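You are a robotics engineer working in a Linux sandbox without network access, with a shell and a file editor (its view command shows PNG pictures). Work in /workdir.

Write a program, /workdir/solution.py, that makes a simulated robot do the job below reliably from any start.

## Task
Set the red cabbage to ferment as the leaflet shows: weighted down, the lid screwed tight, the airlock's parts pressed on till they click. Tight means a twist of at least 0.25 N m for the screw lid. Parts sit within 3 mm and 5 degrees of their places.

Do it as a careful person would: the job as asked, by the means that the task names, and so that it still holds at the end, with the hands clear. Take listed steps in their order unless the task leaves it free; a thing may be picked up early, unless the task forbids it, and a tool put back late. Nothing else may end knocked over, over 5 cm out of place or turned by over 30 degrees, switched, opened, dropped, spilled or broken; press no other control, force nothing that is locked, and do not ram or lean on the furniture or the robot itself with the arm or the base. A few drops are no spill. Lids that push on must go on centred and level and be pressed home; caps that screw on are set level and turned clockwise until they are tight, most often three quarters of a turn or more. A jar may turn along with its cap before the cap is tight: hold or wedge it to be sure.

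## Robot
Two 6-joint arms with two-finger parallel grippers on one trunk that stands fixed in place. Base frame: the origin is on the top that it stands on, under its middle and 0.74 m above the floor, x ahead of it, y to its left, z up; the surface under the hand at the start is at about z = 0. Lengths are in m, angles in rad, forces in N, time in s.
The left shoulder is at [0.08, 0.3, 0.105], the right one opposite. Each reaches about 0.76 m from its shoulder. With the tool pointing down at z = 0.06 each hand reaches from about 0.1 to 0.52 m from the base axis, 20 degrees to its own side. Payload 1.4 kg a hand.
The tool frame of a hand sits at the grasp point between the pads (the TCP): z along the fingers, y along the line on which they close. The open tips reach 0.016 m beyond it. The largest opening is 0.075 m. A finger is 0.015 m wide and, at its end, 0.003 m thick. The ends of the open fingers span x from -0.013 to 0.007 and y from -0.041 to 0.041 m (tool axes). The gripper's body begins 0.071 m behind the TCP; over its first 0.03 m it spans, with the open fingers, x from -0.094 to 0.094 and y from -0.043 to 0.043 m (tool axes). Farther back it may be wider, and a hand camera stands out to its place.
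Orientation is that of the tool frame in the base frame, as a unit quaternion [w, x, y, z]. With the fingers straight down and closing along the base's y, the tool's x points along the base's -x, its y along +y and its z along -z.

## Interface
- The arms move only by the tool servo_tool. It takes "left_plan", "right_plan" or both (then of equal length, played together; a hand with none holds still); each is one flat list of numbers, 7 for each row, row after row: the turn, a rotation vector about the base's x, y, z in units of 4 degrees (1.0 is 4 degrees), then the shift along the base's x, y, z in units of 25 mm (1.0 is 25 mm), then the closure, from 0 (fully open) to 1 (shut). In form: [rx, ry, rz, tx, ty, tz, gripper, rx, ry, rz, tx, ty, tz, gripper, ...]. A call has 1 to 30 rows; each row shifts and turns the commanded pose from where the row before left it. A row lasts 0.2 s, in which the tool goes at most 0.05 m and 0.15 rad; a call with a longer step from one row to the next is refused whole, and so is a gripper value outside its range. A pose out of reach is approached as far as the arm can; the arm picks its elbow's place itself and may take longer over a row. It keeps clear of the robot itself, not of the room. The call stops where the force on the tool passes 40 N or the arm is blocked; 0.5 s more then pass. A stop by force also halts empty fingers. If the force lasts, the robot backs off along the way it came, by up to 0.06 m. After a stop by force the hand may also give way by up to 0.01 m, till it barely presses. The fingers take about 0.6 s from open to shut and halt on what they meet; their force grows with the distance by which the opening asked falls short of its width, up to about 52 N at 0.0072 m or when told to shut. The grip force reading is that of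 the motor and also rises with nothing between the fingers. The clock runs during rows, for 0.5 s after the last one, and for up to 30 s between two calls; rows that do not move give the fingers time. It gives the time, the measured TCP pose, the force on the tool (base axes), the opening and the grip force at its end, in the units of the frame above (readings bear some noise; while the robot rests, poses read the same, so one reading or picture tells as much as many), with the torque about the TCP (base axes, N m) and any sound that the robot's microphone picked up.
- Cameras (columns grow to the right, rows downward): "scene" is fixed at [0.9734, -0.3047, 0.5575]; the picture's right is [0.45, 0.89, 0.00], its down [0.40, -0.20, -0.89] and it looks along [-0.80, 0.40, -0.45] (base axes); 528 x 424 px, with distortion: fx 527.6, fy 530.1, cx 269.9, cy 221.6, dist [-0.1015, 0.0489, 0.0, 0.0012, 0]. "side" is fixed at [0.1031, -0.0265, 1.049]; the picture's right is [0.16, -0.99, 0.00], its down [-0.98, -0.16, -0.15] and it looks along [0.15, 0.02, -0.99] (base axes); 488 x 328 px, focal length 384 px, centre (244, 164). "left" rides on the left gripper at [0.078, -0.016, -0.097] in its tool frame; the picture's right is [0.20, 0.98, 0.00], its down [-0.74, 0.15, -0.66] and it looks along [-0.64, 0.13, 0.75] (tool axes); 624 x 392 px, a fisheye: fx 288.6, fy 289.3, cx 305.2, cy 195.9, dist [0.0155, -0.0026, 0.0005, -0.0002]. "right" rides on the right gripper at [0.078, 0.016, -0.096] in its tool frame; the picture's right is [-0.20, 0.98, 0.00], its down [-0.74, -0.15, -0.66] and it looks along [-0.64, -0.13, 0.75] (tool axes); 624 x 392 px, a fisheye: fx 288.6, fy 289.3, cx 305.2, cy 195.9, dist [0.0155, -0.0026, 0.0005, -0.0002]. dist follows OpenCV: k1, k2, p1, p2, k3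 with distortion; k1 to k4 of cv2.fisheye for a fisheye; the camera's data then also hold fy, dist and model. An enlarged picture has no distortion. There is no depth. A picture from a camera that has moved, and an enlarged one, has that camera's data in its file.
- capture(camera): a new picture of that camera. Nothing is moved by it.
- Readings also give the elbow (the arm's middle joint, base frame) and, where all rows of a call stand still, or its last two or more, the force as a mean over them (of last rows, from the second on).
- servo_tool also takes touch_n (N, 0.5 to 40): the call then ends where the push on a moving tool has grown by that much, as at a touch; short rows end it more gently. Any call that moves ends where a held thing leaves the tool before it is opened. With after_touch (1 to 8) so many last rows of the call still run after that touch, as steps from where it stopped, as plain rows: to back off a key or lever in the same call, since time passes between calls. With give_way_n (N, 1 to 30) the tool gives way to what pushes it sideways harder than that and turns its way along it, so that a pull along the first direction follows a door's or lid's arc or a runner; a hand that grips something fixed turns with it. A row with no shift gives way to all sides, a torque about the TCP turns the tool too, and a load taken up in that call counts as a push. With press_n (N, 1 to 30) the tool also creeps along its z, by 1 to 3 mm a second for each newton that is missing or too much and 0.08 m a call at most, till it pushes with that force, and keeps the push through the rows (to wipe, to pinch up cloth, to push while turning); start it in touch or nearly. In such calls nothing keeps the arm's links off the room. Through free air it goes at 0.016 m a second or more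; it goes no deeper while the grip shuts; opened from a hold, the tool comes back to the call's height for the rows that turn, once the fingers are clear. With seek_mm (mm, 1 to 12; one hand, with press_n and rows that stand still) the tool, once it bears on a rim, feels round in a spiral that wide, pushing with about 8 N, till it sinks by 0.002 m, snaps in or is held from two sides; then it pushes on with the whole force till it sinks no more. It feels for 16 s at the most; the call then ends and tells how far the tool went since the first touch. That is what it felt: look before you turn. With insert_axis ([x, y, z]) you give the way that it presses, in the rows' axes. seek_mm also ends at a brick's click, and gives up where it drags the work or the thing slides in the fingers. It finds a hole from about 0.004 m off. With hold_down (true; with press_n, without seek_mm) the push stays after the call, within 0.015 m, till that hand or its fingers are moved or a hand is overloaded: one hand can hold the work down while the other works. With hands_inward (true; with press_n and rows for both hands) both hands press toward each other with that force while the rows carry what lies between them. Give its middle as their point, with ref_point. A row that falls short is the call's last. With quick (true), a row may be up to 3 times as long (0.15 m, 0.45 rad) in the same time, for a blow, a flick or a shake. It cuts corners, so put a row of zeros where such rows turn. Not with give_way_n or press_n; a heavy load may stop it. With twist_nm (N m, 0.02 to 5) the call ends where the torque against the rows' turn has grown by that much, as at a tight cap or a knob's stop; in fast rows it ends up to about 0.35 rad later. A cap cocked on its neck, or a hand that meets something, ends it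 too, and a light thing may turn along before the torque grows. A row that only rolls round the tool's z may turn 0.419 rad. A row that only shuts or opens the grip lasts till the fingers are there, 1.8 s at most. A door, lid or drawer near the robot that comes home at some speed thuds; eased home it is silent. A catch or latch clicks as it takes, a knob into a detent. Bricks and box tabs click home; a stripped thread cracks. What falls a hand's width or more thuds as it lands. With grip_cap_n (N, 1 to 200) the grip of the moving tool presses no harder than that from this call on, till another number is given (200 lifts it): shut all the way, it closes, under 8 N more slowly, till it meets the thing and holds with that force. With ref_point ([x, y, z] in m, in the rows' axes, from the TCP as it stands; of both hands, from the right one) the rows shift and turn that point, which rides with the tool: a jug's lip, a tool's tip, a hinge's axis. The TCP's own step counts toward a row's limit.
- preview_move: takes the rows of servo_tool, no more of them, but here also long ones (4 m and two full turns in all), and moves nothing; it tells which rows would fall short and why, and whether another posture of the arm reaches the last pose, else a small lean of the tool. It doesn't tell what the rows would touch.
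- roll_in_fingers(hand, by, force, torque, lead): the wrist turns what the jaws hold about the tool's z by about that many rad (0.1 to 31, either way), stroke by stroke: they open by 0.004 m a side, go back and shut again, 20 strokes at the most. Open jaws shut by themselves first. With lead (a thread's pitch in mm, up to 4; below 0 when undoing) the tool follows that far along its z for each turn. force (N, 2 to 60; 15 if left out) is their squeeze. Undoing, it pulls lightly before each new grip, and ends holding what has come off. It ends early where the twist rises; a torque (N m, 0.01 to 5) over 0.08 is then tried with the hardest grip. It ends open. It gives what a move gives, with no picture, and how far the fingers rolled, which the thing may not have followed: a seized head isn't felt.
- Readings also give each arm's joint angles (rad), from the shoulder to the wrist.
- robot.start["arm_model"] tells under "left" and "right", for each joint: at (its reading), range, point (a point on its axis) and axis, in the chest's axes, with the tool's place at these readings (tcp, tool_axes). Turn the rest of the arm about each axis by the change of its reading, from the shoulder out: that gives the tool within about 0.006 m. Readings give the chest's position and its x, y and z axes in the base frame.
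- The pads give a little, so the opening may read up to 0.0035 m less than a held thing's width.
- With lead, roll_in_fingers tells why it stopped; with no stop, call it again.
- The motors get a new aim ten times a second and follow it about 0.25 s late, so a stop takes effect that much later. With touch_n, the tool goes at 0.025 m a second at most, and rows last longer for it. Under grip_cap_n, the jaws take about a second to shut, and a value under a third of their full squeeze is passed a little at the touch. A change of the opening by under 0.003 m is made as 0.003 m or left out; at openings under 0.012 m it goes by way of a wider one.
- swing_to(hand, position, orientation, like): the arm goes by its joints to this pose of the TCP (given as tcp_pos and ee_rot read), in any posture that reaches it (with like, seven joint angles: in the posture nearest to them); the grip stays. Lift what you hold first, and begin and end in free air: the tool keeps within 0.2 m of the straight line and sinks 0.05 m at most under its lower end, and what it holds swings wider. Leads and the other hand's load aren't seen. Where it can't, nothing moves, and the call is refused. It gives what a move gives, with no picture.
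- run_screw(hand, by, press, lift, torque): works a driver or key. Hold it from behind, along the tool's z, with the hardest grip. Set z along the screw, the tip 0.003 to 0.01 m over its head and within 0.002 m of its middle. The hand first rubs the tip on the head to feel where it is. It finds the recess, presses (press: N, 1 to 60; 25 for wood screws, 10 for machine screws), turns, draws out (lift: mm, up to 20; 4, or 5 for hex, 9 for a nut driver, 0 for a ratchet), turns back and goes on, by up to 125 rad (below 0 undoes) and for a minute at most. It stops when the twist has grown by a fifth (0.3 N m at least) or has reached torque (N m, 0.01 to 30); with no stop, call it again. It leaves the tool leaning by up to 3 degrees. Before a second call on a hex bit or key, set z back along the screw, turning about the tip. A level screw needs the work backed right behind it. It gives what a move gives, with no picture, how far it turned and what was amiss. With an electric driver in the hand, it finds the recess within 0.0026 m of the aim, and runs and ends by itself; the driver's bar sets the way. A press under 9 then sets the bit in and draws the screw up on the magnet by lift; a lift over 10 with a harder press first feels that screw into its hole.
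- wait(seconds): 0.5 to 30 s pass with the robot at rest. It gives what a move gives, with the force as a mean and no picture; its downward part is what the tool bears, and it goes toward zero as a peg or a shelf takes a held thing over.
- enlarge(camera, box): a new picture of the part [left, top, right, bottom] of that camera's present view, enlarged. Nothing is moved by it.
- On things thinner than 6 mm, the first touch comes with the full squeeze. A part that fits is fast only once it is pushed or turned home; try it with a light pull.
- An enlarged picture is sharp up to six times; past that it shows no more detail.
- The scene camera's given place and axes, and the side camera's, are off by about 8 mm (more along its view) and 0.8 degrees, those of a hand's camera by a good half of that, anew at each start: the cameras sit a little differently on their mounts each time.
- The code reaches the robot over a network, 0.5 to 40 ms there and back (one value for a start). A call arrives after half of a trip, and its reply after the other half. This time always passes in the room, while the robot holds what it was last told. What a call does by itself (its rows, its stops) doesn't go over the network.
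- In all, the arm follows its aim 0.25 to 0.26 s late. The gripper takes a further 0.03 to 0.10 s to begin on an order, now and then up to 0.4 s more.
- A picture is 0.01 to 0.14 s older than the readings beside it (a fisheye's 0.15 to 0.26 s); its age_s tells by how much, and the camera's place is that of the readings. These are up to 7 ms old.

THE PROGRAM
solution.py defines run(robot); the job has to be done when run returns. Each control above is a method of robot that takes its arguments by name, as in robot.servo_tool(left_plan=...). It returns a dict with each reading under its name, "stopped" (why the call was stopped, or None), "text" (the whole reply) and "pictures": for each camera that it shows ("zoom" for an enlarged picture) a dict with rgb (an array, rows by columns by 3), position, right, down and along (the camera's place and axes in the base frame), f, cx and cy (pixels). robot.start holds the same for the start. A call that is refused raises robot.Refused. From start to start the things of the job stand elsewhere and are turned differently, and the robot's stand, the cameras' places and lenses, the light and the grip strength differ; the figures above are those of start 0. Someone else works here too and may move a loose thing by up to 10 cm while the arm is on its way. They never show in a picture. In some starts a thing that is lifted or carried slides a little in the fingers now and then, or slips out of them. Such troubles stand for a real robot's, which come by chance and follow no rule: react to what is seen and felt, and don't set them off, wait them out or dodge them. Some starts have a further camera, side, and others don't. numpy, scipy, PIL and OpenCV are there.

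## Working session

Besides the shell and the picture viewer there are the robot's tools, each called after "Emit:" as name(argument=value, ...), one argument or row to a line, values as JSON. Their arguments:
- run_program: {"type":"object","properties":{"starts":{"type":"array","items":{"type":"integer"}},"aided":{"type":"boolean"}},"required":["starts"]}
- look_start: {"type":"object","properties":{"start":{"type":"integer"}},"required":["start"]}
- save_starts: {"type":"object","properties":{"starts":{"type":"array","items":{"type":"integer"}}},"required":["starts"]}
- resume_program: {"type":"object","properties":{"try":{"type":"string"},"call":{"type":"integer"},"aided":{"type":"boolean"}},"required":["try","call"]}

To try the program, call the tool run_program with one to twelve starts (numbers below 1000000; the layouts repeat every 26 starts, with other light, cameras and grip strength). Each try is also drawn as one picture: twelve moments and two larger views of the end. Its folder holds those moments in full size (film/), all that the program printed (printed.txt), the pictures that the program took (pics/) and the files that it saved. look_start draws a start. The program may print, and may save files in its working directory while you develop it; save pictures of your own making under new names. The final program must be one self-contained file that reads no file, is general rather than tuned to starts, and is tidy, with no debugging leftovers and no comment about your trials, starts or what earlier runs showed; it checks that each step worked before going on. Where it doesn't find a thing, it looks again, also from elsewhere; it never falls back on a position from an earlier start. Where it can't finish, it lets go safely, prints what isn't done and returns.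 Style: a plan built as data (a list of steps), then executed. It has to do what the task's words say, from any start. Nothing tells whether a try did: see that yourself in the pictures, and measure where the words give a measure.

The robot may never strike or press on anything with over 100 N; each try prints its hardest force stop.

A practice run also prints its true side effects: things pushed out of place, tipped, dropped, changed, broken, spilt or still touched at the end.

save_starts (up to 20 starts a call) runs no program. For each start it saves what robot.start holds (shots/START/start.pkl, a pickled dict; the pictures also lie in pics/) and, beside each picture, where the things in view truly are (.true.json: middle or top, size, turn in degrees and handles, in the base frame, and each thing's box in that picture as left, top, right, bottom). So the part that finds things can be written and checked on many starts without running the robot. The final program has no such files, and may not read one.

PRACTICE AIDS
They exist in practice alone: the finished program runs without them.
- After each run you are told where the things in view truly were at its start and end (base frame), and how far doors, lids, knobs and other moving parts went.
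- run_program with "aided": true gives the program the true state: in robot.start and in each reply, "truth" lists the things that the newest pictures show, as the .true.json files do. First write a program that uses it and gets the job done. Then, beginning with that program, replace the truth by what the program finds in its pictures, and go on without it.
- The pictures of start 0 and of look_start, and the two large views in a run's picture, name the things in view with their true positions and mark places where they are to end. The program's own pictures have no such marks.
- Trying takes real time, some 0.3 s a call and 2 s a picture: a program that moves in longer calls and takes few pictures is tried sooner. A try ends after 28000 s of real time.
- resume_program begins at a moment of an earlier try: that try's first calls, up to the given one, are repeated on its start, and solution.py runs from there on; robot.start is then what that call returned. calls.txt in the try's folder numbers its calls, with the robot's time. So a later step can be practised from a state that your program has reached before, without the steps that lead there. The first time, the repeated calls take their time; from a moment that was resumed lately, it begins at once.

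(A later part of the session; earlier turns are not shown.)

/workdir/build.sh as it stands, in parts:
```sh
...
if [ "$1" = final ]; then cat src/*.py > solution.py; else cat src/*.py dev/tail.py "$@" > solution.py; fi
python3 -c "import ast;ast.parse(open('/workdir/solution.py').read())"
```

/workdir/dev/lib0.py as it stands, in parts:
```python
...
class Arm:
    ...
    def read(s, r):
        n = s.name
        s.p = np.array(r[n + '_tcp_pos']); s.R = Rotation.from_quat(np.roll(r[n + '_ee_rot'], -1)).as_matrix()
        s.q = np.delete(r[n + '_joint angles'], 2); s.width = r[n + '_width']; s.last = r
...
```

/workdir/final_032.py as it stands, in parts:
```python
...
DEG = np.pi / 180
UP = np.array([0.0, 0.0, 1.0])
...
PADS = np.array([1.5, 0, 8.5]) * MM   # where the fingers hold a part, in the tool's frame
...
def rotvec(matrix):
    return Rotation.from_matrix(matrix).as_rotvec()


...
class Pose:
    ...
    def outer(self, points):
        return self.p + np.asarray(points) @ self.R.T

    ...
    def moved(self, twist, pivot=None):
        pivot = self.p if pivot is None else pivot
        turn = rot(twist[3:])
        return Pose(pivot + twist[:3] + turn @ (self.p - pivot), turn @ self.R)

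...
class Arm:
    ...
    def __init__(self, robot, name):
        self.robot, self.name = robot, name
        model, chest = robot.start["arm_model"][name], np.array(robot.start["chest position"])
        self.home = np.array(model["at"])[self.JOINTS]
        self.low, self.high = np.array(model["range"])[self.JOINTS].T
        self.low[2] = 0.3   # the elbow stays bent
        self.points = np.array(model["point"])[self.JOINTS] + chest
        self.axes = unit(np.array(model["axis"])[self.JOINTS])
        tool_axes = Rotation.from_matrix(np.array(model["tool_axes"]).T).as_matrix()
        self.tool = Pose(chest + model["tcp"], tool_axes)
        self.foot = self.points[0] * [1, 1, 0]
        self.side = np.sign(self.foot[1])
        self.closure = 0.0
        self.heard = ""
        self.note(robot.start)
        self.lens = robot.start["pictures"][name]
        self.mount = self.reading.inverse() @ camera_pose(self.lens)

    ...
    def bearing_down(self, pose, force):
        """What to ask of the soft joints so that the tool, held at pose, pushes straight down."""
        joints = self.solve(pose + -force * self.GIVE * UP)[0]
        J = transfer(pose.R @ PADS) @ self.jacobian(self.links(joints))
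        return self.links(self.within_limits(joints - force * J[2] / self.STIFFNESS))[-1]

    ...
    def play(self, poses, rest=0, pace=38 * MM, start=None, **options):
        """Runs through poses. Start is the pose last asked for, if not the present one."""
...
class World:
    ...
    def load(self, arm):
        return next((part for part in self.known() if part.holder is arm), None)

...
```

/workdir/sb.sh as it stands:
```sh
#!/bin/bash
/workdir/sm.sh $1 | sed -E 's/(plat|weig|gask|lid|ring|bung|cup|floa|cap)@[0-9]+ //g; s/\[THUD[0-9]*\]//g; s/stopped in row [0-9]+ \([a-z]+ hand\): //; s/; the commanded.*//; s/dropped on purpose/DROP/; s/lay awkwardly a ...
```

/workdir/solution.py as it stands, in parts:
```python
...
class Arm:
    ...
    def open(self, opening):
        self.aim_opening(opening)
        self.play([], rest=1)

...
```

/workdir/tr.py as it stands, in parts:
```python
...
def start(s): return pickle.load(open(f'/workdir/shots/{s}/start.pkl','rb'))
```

```bash
cd /workdir && md5sum solution.py final_032.py && python3 - <<'EOF'
import re
for s in range(105,117):
    rows=[l.split() for l in open(f'runs/032_start{s}/calls.txt')]
    t=[float(r[1]) for r in rows]; k=''.join(r[3][0] for r in rows)
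    # a stroke is followed by: unload, open, two pictures, swing back (~3.6 s), one picture
    backs=[m.start()+2 for m in re.finditer(r'(?=eeses)',k) if 3.3<t[m.start()+2]-t[m.start()+1]<4.2]
    full=[b-5 for b in backs]
    last=k.index('ee',backs[-1]+2)-3
    print(s,'full strokes',len(full),[round(t[i]-t[i-1],1) for i in full],'last stroke: call',rows[last][0],round(t[last]-t[last-1],1),'s')
EOF
```

```text
ffa7e0a89a2c88838d054ccc9b65b293  solution.py
ffa7e0a89a2c88838d054ccc9b65b293  final_032.py
105 full strokes 7 [2.9, 2.9, 3.1, 2.9, 2.9, 2.9, 2.9] last stroke: call 248 2.0 s
106 full strokes 7 [3.0, 3.0, 2.9, 3.0, 2.9, 3.0, 2.9] last stroke: call 241 2.1 s
107 full strokes 7 [2.9, 2.9, 2.9, 2.9, 3.0, 3.0, 2.9] last stroke: call 276 2.2 s
108 full strokes 7 [2.9, 2.9, 2.9, 2.9, 3.0, 3.0, 2.9] last stroke: call 252 2.0 s
109 full strokes 7 [3.1, 3.0, 2.9, 2.9, 2.9, 2.9, 3.1] last stroke: call 256 2.0 s
110 full strokes 7 [2.9, 2.9, 3.1, 2.9, 2.9, 3.0, 2.9] last stroke: call 261 2.1 s
111 full strokes 7 [3.0, 3.0, 2.9, 3.0, 2.9, 2.9, 3.1] last stroke: call 248 2.2 s
112 full strokes 7 [2.9, 2.9, 2.9, 2.9, 2.9, 3.0, 2.9] last stroke: call 296 2.3 s
113 full strokes 7 [3.1, 3.1, 3.0, 3.0, 2.9, 3.1, 2.9] last stroke: call 266 2.4 s
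114 full strokes 7 [2.9, 2.9, 2.9, 2.9, 2.8, 2.9, 3.0] last stroke: call 269 2.2 s
115 full strokes 7 [2.9, 2.9, 2.9, 2.9, 2.9, 2.9, 3.0] last stroke: call 263 2.1 s
116 full strokes 7 [2.9, 2.9, 3.0, 2.9, 3.0, 2.9, 2.9] last stroke: call 238 2.0 s
```

```bash
cd /workdir && cmp solution.py final_032.py && cat > solution.py <<'EOF'
def run(robot):
    s = robot.start
    print(s.get("stopped"), "| torque", s["right_torque"], "| force", s["right_wrist_force"], "| width", s["right_width"])
EOF
for d in runs/031_start*; do echo -n "$d: "; grep -h "twist_nm" $d/printed.txt | sed -E 's/.*T\[[^,]*, [^,]*, ([^]]*)\].*/\1/' | tr '\n' ' '; echo; done
```

```text
runs/031_start100: 0.12 0.11 0.12 0.13 0.15 0.11 0.07 -0.52 
runs/031_start101: 0.1 0.09 0.14 0.11 0.1 0.11 0.14 -0.54 
runs/031_start102: 0.09 0.1 0.11 0.13 0.1 0.11 0.13 -0.25 
runs/031_start103: 0.08 0.09 0.12 0.09 0.07 0.11 0.11 -0.42 
runs/031_start104: 0.09 0.13 0.12 0.13 0.13 0.12 0.15 -0.5 
runs/031_start84: 0.12 0.11 0.11 0.1 0.1 0.12 0.13 -0.4 
runs/031_start94: 0.12 0.11 0.09 0.13 0.08 0.09 0.09 -0.53 
runs/031_start95: 0.1 0.16 0.11 0.13 0.13 0.11 0.11 -0.55 
runs/031_start96: 0.12 0.11 0.14 0.11 0.15 0.11 0.14 -0.56 
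runs/031_start97: 0.14 0.13 0.1 0.1 0.11 0.06 0.1 -0.54 
runs/031_start98: 0.12 0.1 0.1 0.13 0.14 0.15 0.12 -0.38 
runs/031_start99: 0.13 0.1 0.13 0.15 0.09 0.12 0.16 -0.54 
```

Emit:
resume_program(
  try="032_start111",
  call=248,
)

```text
start 111: the program ran to its end; ended at 288 s after 0 calls; force stops 0; side effects: kraut lid is still touched; picture: runs/033_start111/film.png
truly, at the start (base frame, m): red cabbage jar middle [0.308, 0.053, 0.092], turned -88.0 degrees; press plate middle [0.378, 0.171, 0.034], turned -88.0 degrees; stoneware weight middle [0.391, 0.28, 0.02], turned -88.0 degrees; stoneware weight middle [0.306, 0.276, 0.02], turned -88.0 degrees; silicone gasket middle [0.228, 0.165, 0.017], turned -88.0 degrees; month ring middle [0.214, 0.275, 0.017], turned -88.0 degrees; airlock float middle [0.295, -0.247, 0.028], turned -88.0 degrees; screw lid middle [0.388, -0.198, 0.034], turned -88.0 degrees; rubber bung middle [0.213, -0.175, 0.039], turned -88.0 degrees; airlock cup middle [0.215, -0.232, 0.056], turned -88.0 degrees; airlock cap middle [0.287, -0.167, 0.018], turned -88.0 degrees; airlock block middle [0.214, -0.205, 0.026], turned -88.0 degrees; blue t-shirt middle [0.299, -0.528, 0.044], its own corners (two of the hem, then the upper outer ends) [[0.308, -0.622, 0.003], [0.281, -0.518, 0.002], [0.428, -0.609, 0.012], [0.24, -0.597, 0.001]], the middle of its top edge [0.332, -0.418, 0.005], 12% lying open; beech work board middle [0.309, 0.021, 0.006], turned -88.0 degrees; folded blue t-shirt middle [0.617, -0.511, 0.009], turned -1.0 degrees; folded blue t-shirt middle [0.622, -0.528, 0.029], turned 1.0 degrees
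truly, at the end (base frame, m): red cabbage jar middle [0.308, 0.052, 0.092], turned -85.0 degrees; press plate middle [0.307, 0.053, 0.146], turned -104.0 degrees; stoneware weight middle [0.308, 0.052, 0.152], turned -129.0 degrees; stoneware weight middle [0.308, 0.053, 0.137], turned -129.0 degrees; silicone gasket middle [0.308, 0.051, 0.17], turned -61.0 degrees; month ring middle [0.214, 0.275, 0.017], turned -88.0 degrees; airlock float middle [0.295, -0.247, 0.028], turned -88.0 degrees; screw lid middle [0.308, 0.052, 0.181], turned -180.0 degrees; rubber bung middle [0.213, -0.175, 0.039], turned -88.0 degrees; airlock cup middle [0.215, -0.232, 0.056], turned -88.0 degrees; airlock cap middle [0.287, -0.167, 0.018], turned -88.0 degrees; beech work board middle [0.309, 0.021, 0.006], turned -88.0 degrees; airlock block middle [0.214, -0.205, 0.026], turned -88.0 degrees; cabbage leaflet middle [0.613, 0.024, 0.133], turned -85.0 degrees
stopped in row 9 (right hand): the torque grew by the amount asked; the commanded pose is now the measured one | torque [0.24, -0.29, -0.42] | force [-3.5, -4.4, 0.0] | width 0.0368
```

Emit:
resume_program(
  try="032_start113",
  call=266,
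)

```text
start 113: the program ran to its end; ended at 291 s after 0 calls; force stops 0; side effects: kraut lid is still touched; picture: runs/034_start113/film.png
truly, at the start (base frame, m): red cabbage jar middle [0.344, 0.059, 0.092], turned -87.0 degrees; press plate middle [0.413, 0.177, 0.034], turned -87.0 degrees; stoneware weight middle [0.425, 0.286, 0.02], turned -87.0 degrees; stoneware weight middle [0.34, 0.282, 0.02], turned -87.0 degrees; silicone gasket middle [0.263, 0.17, 0.017], turned -87.0 degrees; month ring middle [0.248, 0.28, 0.017], turned -87.0 degrees; airlock float middle [0.332, -0.242, 0.028], turned -87.0 degrees; screw lid middle [0.425, -0.192, 0.034], turned -87.0 degrees; rubber bung middle [0.25, -0.17, 0.039], turned -87.0 degrees; airlock cup middle [0.252, -0.226, 0.056], turned -87.0 degrees; airlock cap middle [0.324, -0.161, 0.018], turned -87.0 degrees; airlock block middle [0.251, -0.199, 0.026], turned -87.0 degrees; blue t-shirt middle [0.299, -0.528, 0.044], its own corners (two of the hem, then the upper outer ends) [[0.308, -0.622, 0.003], [0.281, -0.518, 0.002], [0.428, -0.609, 0.012], [0.24, -0.597, 0.001]], the middle of its top edge [0.332, -0.418, 0.005], 12% lying open; beech work board middle [0.345, 0.027, 0.006], turned -87.0 degrees; folded blue t-shirt middle [0.617, -0.511, 0.009], turned -1.0 degrees; folded blue t-shirt middle [0.622, -0.528, 0.029], turned 1.0 degrees
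truly, at the end (base frame, m): red cabbage jar middle [0.343, 0.059, 0.092], turned -88.0 degrees; press plate middle [0.342, 0.059, 0.145], turned -113.0 degrees; stoneware weight middle [0.343, 0.058, 0.151], turned -126.0 degrees; stoneware weight middle [0.342, 0.059, 0.136], turned -127.0 degrees; silicone gasket middle [0.344, 0.059, 0.17], turned -71.0 degrees; month ring middle [0.248, 0.28, 0.017], turned -87.0 degrees; airlock float middle [0.332, -0.242, 0.028], turned -87.0 degrees; screw lid middle [0.343, 0.059, 0.181], turned -175.0 degrees; rubber bung middle [0.25, -0.169, 0.039], turned -87.0 degrees; airlock cup middle [0.252, -0.226, 0.056], turned -87.0 degrees; airlock cap middle [0.323, -0.161, 0.018], turned -87.0 degrees; beech work board middle [0.345, 0.027, 0.006], turned -87.0 degrees; cabbage leaflet middle [0.641, -0.024, 0.133], turned -92.0 degrees; airlock block middle [0.251, -0.199, 0.026], turned -87.0 degrees
stopped in row 8 (right hand): the torque grew by the amount asked; the commanded pose is now the measured one | torque [-0.23, 0.22, -0.15] | force [2.8, 3.8, 8.2] | width 0.0362
```

```bash
cd /workdir && cp final_032.py solution.py && cmp solution.py runs/032_start111/solution.py && md5sum solution.py && wc -l solution.py
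```

```text
ffa7e0a89a2c88838d054ccc9b65b293  solution.py
1747 solution.py
```

```bash
cd /workdir && cat final_032.py - > solution.py <<'EOF'


def run(robot):
    start = dict(robot.start)
    print({k: v for k, v in start.items() if k in ("text",)})
    start["pictures"] = robot.capture(camera="right")["pictures"]
    if "arm_model" not in start:
        import pickle
        start["arm_model"] = MODEL
    class R:
        def __getattr__(s, n): return getattr(robot, n)
    r = R(); r.start = start
    arm = Arm(r, "right"); arm.closure = 1.0
    def yaws():
        t = robot.capture(camera="scene").get("truth") or []
        return {x["name"]: x.get("yaw") for x in t if x["name"] in ("screw lid", "red cabbage jar")}
    print("before", yaws())
    tool = arm.reading; pivot = tool.outer(PADS); last = tool
    for a in range(0, 16):
        pose = arm.bearing_down(tool.moved(np.r_[0, 0, 0, -a * DEG * UP], pivot), 13)
        reply = arm.play([pose], start=last, rest=2); last = pose
        print(a, "turned", round(rotvec(arm.reading.R @ tool.R.T)[2] / DEG, 1), reply["right_torque"], reply["right_wrist_force"], yaws())
        if reply["right_torque"][2] < -0.9: break
EOF
python3 - <<'EOF'
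import pickle,glob
m=pickle.load(open(sorted(glob.glob('/workdir/shots/*/start.pkl'))[0],'rb'))['arm_model']
open('/workdir/solution.py','a').write('\nMODEL = '+repr(m)+'\n')
EOF
cp solution.py dev/probe_tight.py; python3 -c "import ast;ast.parse(open('/workdir/solution.py').read())"; tail -c 300 solution.py
```

```text
, [0.0, 0.0, 0.0], [-0.0037, 1.0, 0.0], [-0.0037, 1.0, 0.0], [-1.0, -0.0037, -0.0061], [0.0061, 0.0074, -1.0]], 'slides': [False, False, False, False, False, False, False], 'tcp': [0.3991, -0.2969, 0.0258], 'tool_axes': [[-0.9999, 0.0096, -0.006], [0.0095, 0.9999, 0.0075], [0.0061, 0.0074, -1.0]]}}
```

Emit:
resume_program(
  try="032_start113",
  call=266,
  aided=true,
)

```text
start 113: the program ran to its end; ended at 310 s after 34 calls; force stops 0; side effects: kraut lid is still touched; picture: runs/035_start113/film.png
truly, at the start (base frame, m): red cabbage jar middle [0.344, 0.059, 0.092], turned -87.0 degrees; press plate middle [0.413, 0.177, 0.034], turned -87.0 degrees; stoneware weight middle [0.425, 0.286, 0.02], turned -87.0 degrees; stoneware weight middle [0.34, 0.282, 0.02], turned -87.0 degrees; silicone gasket middle [0.263, 0.17, 0.017], turned -87.0 degrees; month ring middle [0.248, 0.28, 0.017], turned -87.0 degrees; airlock float middle [0.332, -0.242, 0.028], turned -87.0 degrees; screw lid middle [0.425, -0.192, 0.034], turned -87.0 degrees; rubber bung middle [0.25, -0.17, 0.039], turned -87.0 degrees; airlock cup middle [0.252, -0.226, 0.056], turned -87.0 degrees; airlock cap middle [0.324, -0.161, 0.018], turned -87.0 degrees; airlock block middle [0.251, -0.199, 0.026], turned -87.0 degrees; blue t-shirt middle [0.299, -0.528, 0.044], its own corners (two of the hem, then the upper outer ends) [[0.308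, -0.622, 0.003], [0.281, -0.518, 0.002], [0.428, -0.609, 0.012], [0.24, -0.597, 0.001]], the middle of its top edge [0.332, -0.418, 0.005], 12% lying open; beech work board middle [0.345, 0.027, 0.006], turned -87.0 degrees; folded blue t-shirt middle [0.617, -0.511, 0.009], turned -1.0 degrees; folded blue t-shirt middle [0.622, -0.528, 0.029], turned 1.0 degrees
truly, at the end (base frame, m): red cabbage jar middle [0.339, 0.059, 0.092], turned -94.0 degrees; press plate middle [0.338, 0.059, 0.145], turned -119.0 degrees; stoneware weight middle [0.339, 0.059, 0.136], turned -133.0 degrees; month ring middle [0.248, 0.28, 0.017], turned -87.0 degrees; airlock float middle [0.332, -0.242, 0.028], turned -87.0 degrees; screw lid middle [0.339, 0.059, 0.181], turned 178.0 degrees; rubber bung middle [0.25, -0.169, 0.039], turned -87.0 degrees; airlock cup middle [0.252, -0.226, 0.056], turned -87.0 degrees; airlock cap middle [0.323, -0.161, 0.018], turned -87.0 degrees; beech work board middle [0.345, 0.027, 0.006], turned -87.0 degrees; airlock block middle [0.251, -0.199, 0.026], turned -87.0 degrees; cabbage leaflet middle [0.641, -0.024, 0.133], turned -92.0 degrees
 [0.274, 0.295, 0.91, -0.101]\nleft_wrist_force: [-0.4, -0.3, 0.3]\nleft_torque: [-0.04, -0.04, 0.02]\nleft_width: 0.0749\nleft_finger_force: 0.0\nleft_joint angles: [0.705, -0.585, 0.0, 1.803, 1.332, 1.592, 0.073]\nleft_elbow: [-0.0361, 0.3809, 0.3248]\nright_tcp_pos: [0.3397, 0.0629, 0.2073]\nright_ee_rot: [0.332, -0.385, 0.846, 0.16]\nright_wrist_force: [2.8, 3.8, 8.2]\nright_torque: [-0.23, 0.22, -0.15]\nright_width: 0.0362\nright_finger_force: 35.4\nright_joint angles: [0.92, 0.222, 0.0, 1.389, 0.775, 1.6, 0.054]\nright_elbow: [0.1069, -0.238, 0.363]\nright joints allow a turn about the tool's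 z of: [2.094, -2.094]\nchest position: [0.0, -0.0002, 0.1049]\nchest axes: [[1.0, 0.0, 0.0001], [0.0, 1.0, 0.0], [-0.0001, 0.0, 1.0]]\nstopped in row 8 (right hand): the torque grew by the amount asked; the commanded pose is now the measured one"}
before {'red cabbage jar': -88.0, 'screw lid': -175.0}
0 turned 0.5 [0.22, -0.16, -0.08] [-3.2, -3.3, 17.0] {'red cabbage jar': -88.0, 'screw lid': -175.0}
1 turned 0.5 [0.22, -0.05, 0.07] [-2.7, -5.3, 17.1] {'red cabbage jar': -88.0, 'screw lid': -175.0}
2 turned 0.3 [0.35, 0.19, 0.41] [-0.1, -6.4, 16.7] {'red cabbage jar': -88.0, 'screw lid': -175.0}
3 turned -0.0 [0.24, 0.02, 0.4] [-0.9, -5.9, 16.5] {'red cabbage jar': -88.0, 'screw lid': -175.0}
4 turned -0.3 [0.12, 0.35, 0.68] [1.1, -5.2, 17.7] {'red cabbage jar': -88.0, 'screw lid': -175.0}
5 turned -1.0 [0.26, 0.26, 0.66] [-0.1, -5.0, 17.6] {'red cabbage jar': -88.0, 'screw lid': -176.0}
6 turned -1.7 [0.15, 0.38, 0.76] [1.3, -6.0, 17.2] {'red cabbage jar': -88.0, 'screw lid': -176.0}
7 turned -2.6 [-0.03, 0.49, 0.72] [0.2, -5.4, 17.5] {'red cabbage jar': -89.0, 'screw lid': -177.0}
8 turned -3.2 [0.01, 0.3, 0.77] [0.8, -4.3, 19.7] {'red cabbage jar': -89.0, 'screw lid': -177.0}
9 turned -4.2 [0.22, 0.41, 0.82] [1.3, -5.6, 18.8] {'red cabbage jar': -90.0, 'screw lid': -178.0}
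10 turned -4.7 [0.18, 0.34, 0.91] [0.9, -6.4, 18.2] {'red cabbage jar': -90.0, 'screw lid': -178.0}
11 turned -5.7 [0.11, 0.35, 0.86] [0.3, -5.7, 17.8] {'red cabbage jar': -91.0, 'screw lid': -179.0}
12 turned -6.7 [0.12, 0.43, 0.9] [0.5, -5.8, 18.7] {'red cabbage jar': -92.0, 'screw lid': -180.0}
13 turned -7.4 [0.05, 0.28, 0.91] [-0.2, -5.2, 17.7] {'red cabbage jar': -92.0, 'screw lid': 180.0}
14 turned -8.5 [0.11, 0.38, 0.9] [0.3, -6.5, 16.7] {'red cabbage jar': -93.0, 'screw lid': 179.0}
15 turned -9.5 [-0.08, 0.37, 0.83] [0.0, -3.8, 20.1] {'red cabbage jar': -94.0, 'screw lid': 178.0}
```

```bash
cd /workdir && cp final_032.py solution.py && cmp solution.py runs/032_start111/solution.py && md5sum solution.py
```

```text
ffa7e0a89a2c88838d054ccc9b65b293  solution.py
```

```bash
cd /workdir && grep -v 'if k in ("text",)' dev/probe_tight.py > solution.py && python3 -c "import ast;ast.parse(open('/workdir/solution.py').read())" && echo ok
```

```text
ok
```

Emit:
resume_program(
  try="032_start111",
  call=248,
  aided=true,
)

```text
start 111: the program ran to its end; ended at 308 s after 34 calls; force stops 0; side effects: kraut lid is still touched; picture: runs/036_start111/film.png
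truly, at the start (base frame, m): red cabbage jar middle [0.308, 0.053, 0.092], turned -88.0 degrees; press plate middle [0.378, 0.171, 0.034], turned -88.0 degrees; stoneware weight middle [0.391, 0.28, 0.02], turned -88.0 degrees; stoneware weight middle [0.306, 0.276, 0.02], turned -88.0 degrees; silicone gasket middle [0.228, 0.165, 0.017], turned -88.0 degrees; month ring middle [0.214, 0.275, 0.017], turned -88.0 degrees; airlock float middle [0.295, -0.247, 0.028], turned -88.0 degrees; screw lid middle [0.388, -0.198, 0.034], turned -88.0 degrees; rubber bung middle [0.213, -0.175, 0.039], turned -88.0 degrees; airlock cup middle [0.215, -0.232, 0.056], turned -88.0 degrees; airlock cap middle [0.287, -0.167, 0.018], turned -88.0 degrees; airlock block middle [0.214, -0.205, 0.026], turned -88.0 degrees; blue t-shirt middle [0.299, -0.528, 0.044], its own corners (two of the hem, then the upper outer ends) [[0.308, -0.622, 0.003], [0.281, -0.518, 0.002], [0.428, -0.609, 0.012], [0.24, -0.597, 0.001]], the middle of its top edge [0.332, -0.418, 0.005], 12% lying open; beech work board middle [0.309, 0.021, 0.006], turned -88.0 degrees; folded blue t-shirt middle [0.617, -0.511, 0.009], turned -1.0 degrees; folded blue t-shirt middle [0.622, -0.528, 0.029], turned 1.0 degrees
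truly, at the end (base frame, m): red cabbage jar middle [0.308, 0.052, 0.092], turned -85.0 degrees; press plate middle [0.307, 0.053, 0.145], turned -104.0 degrees; stoneware weight middle [0.308, 0.052, 0.151], turned -130.0 degrees; stoneware weight middle [0.308, 0.053, 0.136], turned -129.0 degrees; month ring middle [0.214, 0.275, 0.017], turned -88.0 degrees; airlock float middle [0.295, -0.247, 0.028], turned -88.0 degrees; screw lid middle [0.308, 0.052, 0.181], turned 180.0 degrees; rubber bung middle [0.213, -0.174, 0.039], turned -88.0 degrees; airlock cup middle [0.215, -0.231, 0.056], turned -88.0 degrees; airlock cap middle [0.287, -0.166, 0.018], turned -88.0 degrees; beech work board middle [0.309, 0.022, 0.006], turned -88.0 degrees; cabbage leaflet middle [0.613, 0.024, 0.133], turned -85.0 degrees; airlock block middle [0.214, -0.204, 0.026], turned -88.0 degrees
before {'red cabbage jar': -85.0, 'screw lid': -179.0}
0 turned 1.3 [0.23, -0.19, -0.46] [-3.4, -3.0, 17.1] {'red cabbage jar': -85.0, 'screw lid': -179.0}
1 turned 1.5 [-0.09, 0.14, -0.26] [-1.8, -0.4, 18.9] {'red cabbage jar': -85.0, 'screw lid': -179.0}
2 turned 1.5 [0.28, -0.2, -0.12] [-3.5, -4.6, 16.8] {'red cabbage jar': -85.0, 'screw lid': -179.0}
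3 turned 1.3 [0.35, -0.09, 0.06] [-1.2, -4.8, 16.4] {'red cabbage jar': -85.0, 'screw lid': -179.0}
4 turned 1.1 [0.24, 0.15, 0.25] [1.0, -7.0, 17.1] {'red cabbage jar': -85.0, 'screw lid': -179.0}
5 turned 0.6 [0.23, 0.17, 0.3] [-0.4, -5.5, 17.0] {'red cabbage jar': -85.0, 'screw lid': -179.0}
6 turned -0.0 [-0.06, 0.22, 0.37] [2.4, -2.4, 19.9] {'red cabbage jar': -85.0, 'screw lid': -179.0}
7 turned -0.5 [0.04, -0.06, 0.44] [-0.6, -4.9, 18.5] {'red cabbage jar': -85.0, 'screw lid': -179.0}
8 turned -1.7 [0.04, -0.07, 0.4] [-1.0, -4.6, 16.1] {'red cabbage jar': -85.0, 'screw lid': -179.0}
9 turned -3.3 [0.07, 0.07, 0.31] [-1.2, -5.3, 17.8] {'red cabbage jar': -85.0, 'screw lid': -179.0}
10 turned -4.1 [-0.08, 0.0, 0.28] [-0.6, -4.0, 16.4] {'red cabbage jar': -85.0, 'screw lid': -180.0}
11 turned -4.9 [-0.03, 0.07, 0.33] [0.7, -2.8, 17.8] {'red cabbage jar': -85.0, 'screw lid': -180.0}
12 turned -5.4 [0.1, 0.0, 0.51] [-0.4, -3.7, 17.8] {'red cabbage jar': -85.0, 'screw lid': -180.0}
13 turned -6.0 [-0.01, 0.18, 0.59] [1.8, -2.2, 18.9] {'red cabbage jar': -85.0, 'screw lid': -180.0}
14 turned -7.1 [0.15, 0.29, 0.7] [1.4, -5.0, 17.1] {'red cabbage jar': -85.0, 'screw lid': 180.0}
15 turned -7.7 [0.07, 0.47, 0.74] [3.6, -3.6, 19.0] {'red cabbage jar': -85.0, 'screw lid': 180.0}
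```

```bash
cd /workdir && cp final_032.py solution.py && for s in $(seq 105 116); do cmp solution.py runs/032_start$s/solution.py || echo differs $s; done; md5sum solution.py; grep -c -E "truth|pickle|MODEL" solution.py; tail -3 solution.py; cat runs/032_start*/printed.txt | sed -E 's/stopped in row [0-9]+ \([a-z]+ hand\): //; s/; the commanded.*//' | sort | uniq -c
```

```text
ffa7e0a89a2c88838d054ccc9b65b293  solution.py
0

def run(robot):
    Job(robot).work(PLAN)
     12 Done.
      4 Setback with the bung: the bung has not clicked
      2 Setback with the cap: the cap is caught on the cup
      1 Setback with the cap: the cap is not where it was
      1 Setback with the cap: the held thing left the tool
      1 Setback with the float: the held thing left the tool
      1 Setback with the gasket: the gasket is not where it was
      1 Setback with the gasket: the held thing left the tool
      3 Setback with the lid: the lid is caught on the jar
      1 Setback with the ring: the held thing left the tool
      2 Setback with the ring: the ring lay awkwardly and had to be moved first
      1 Setback with the weight 1: the held thing left the tool
```

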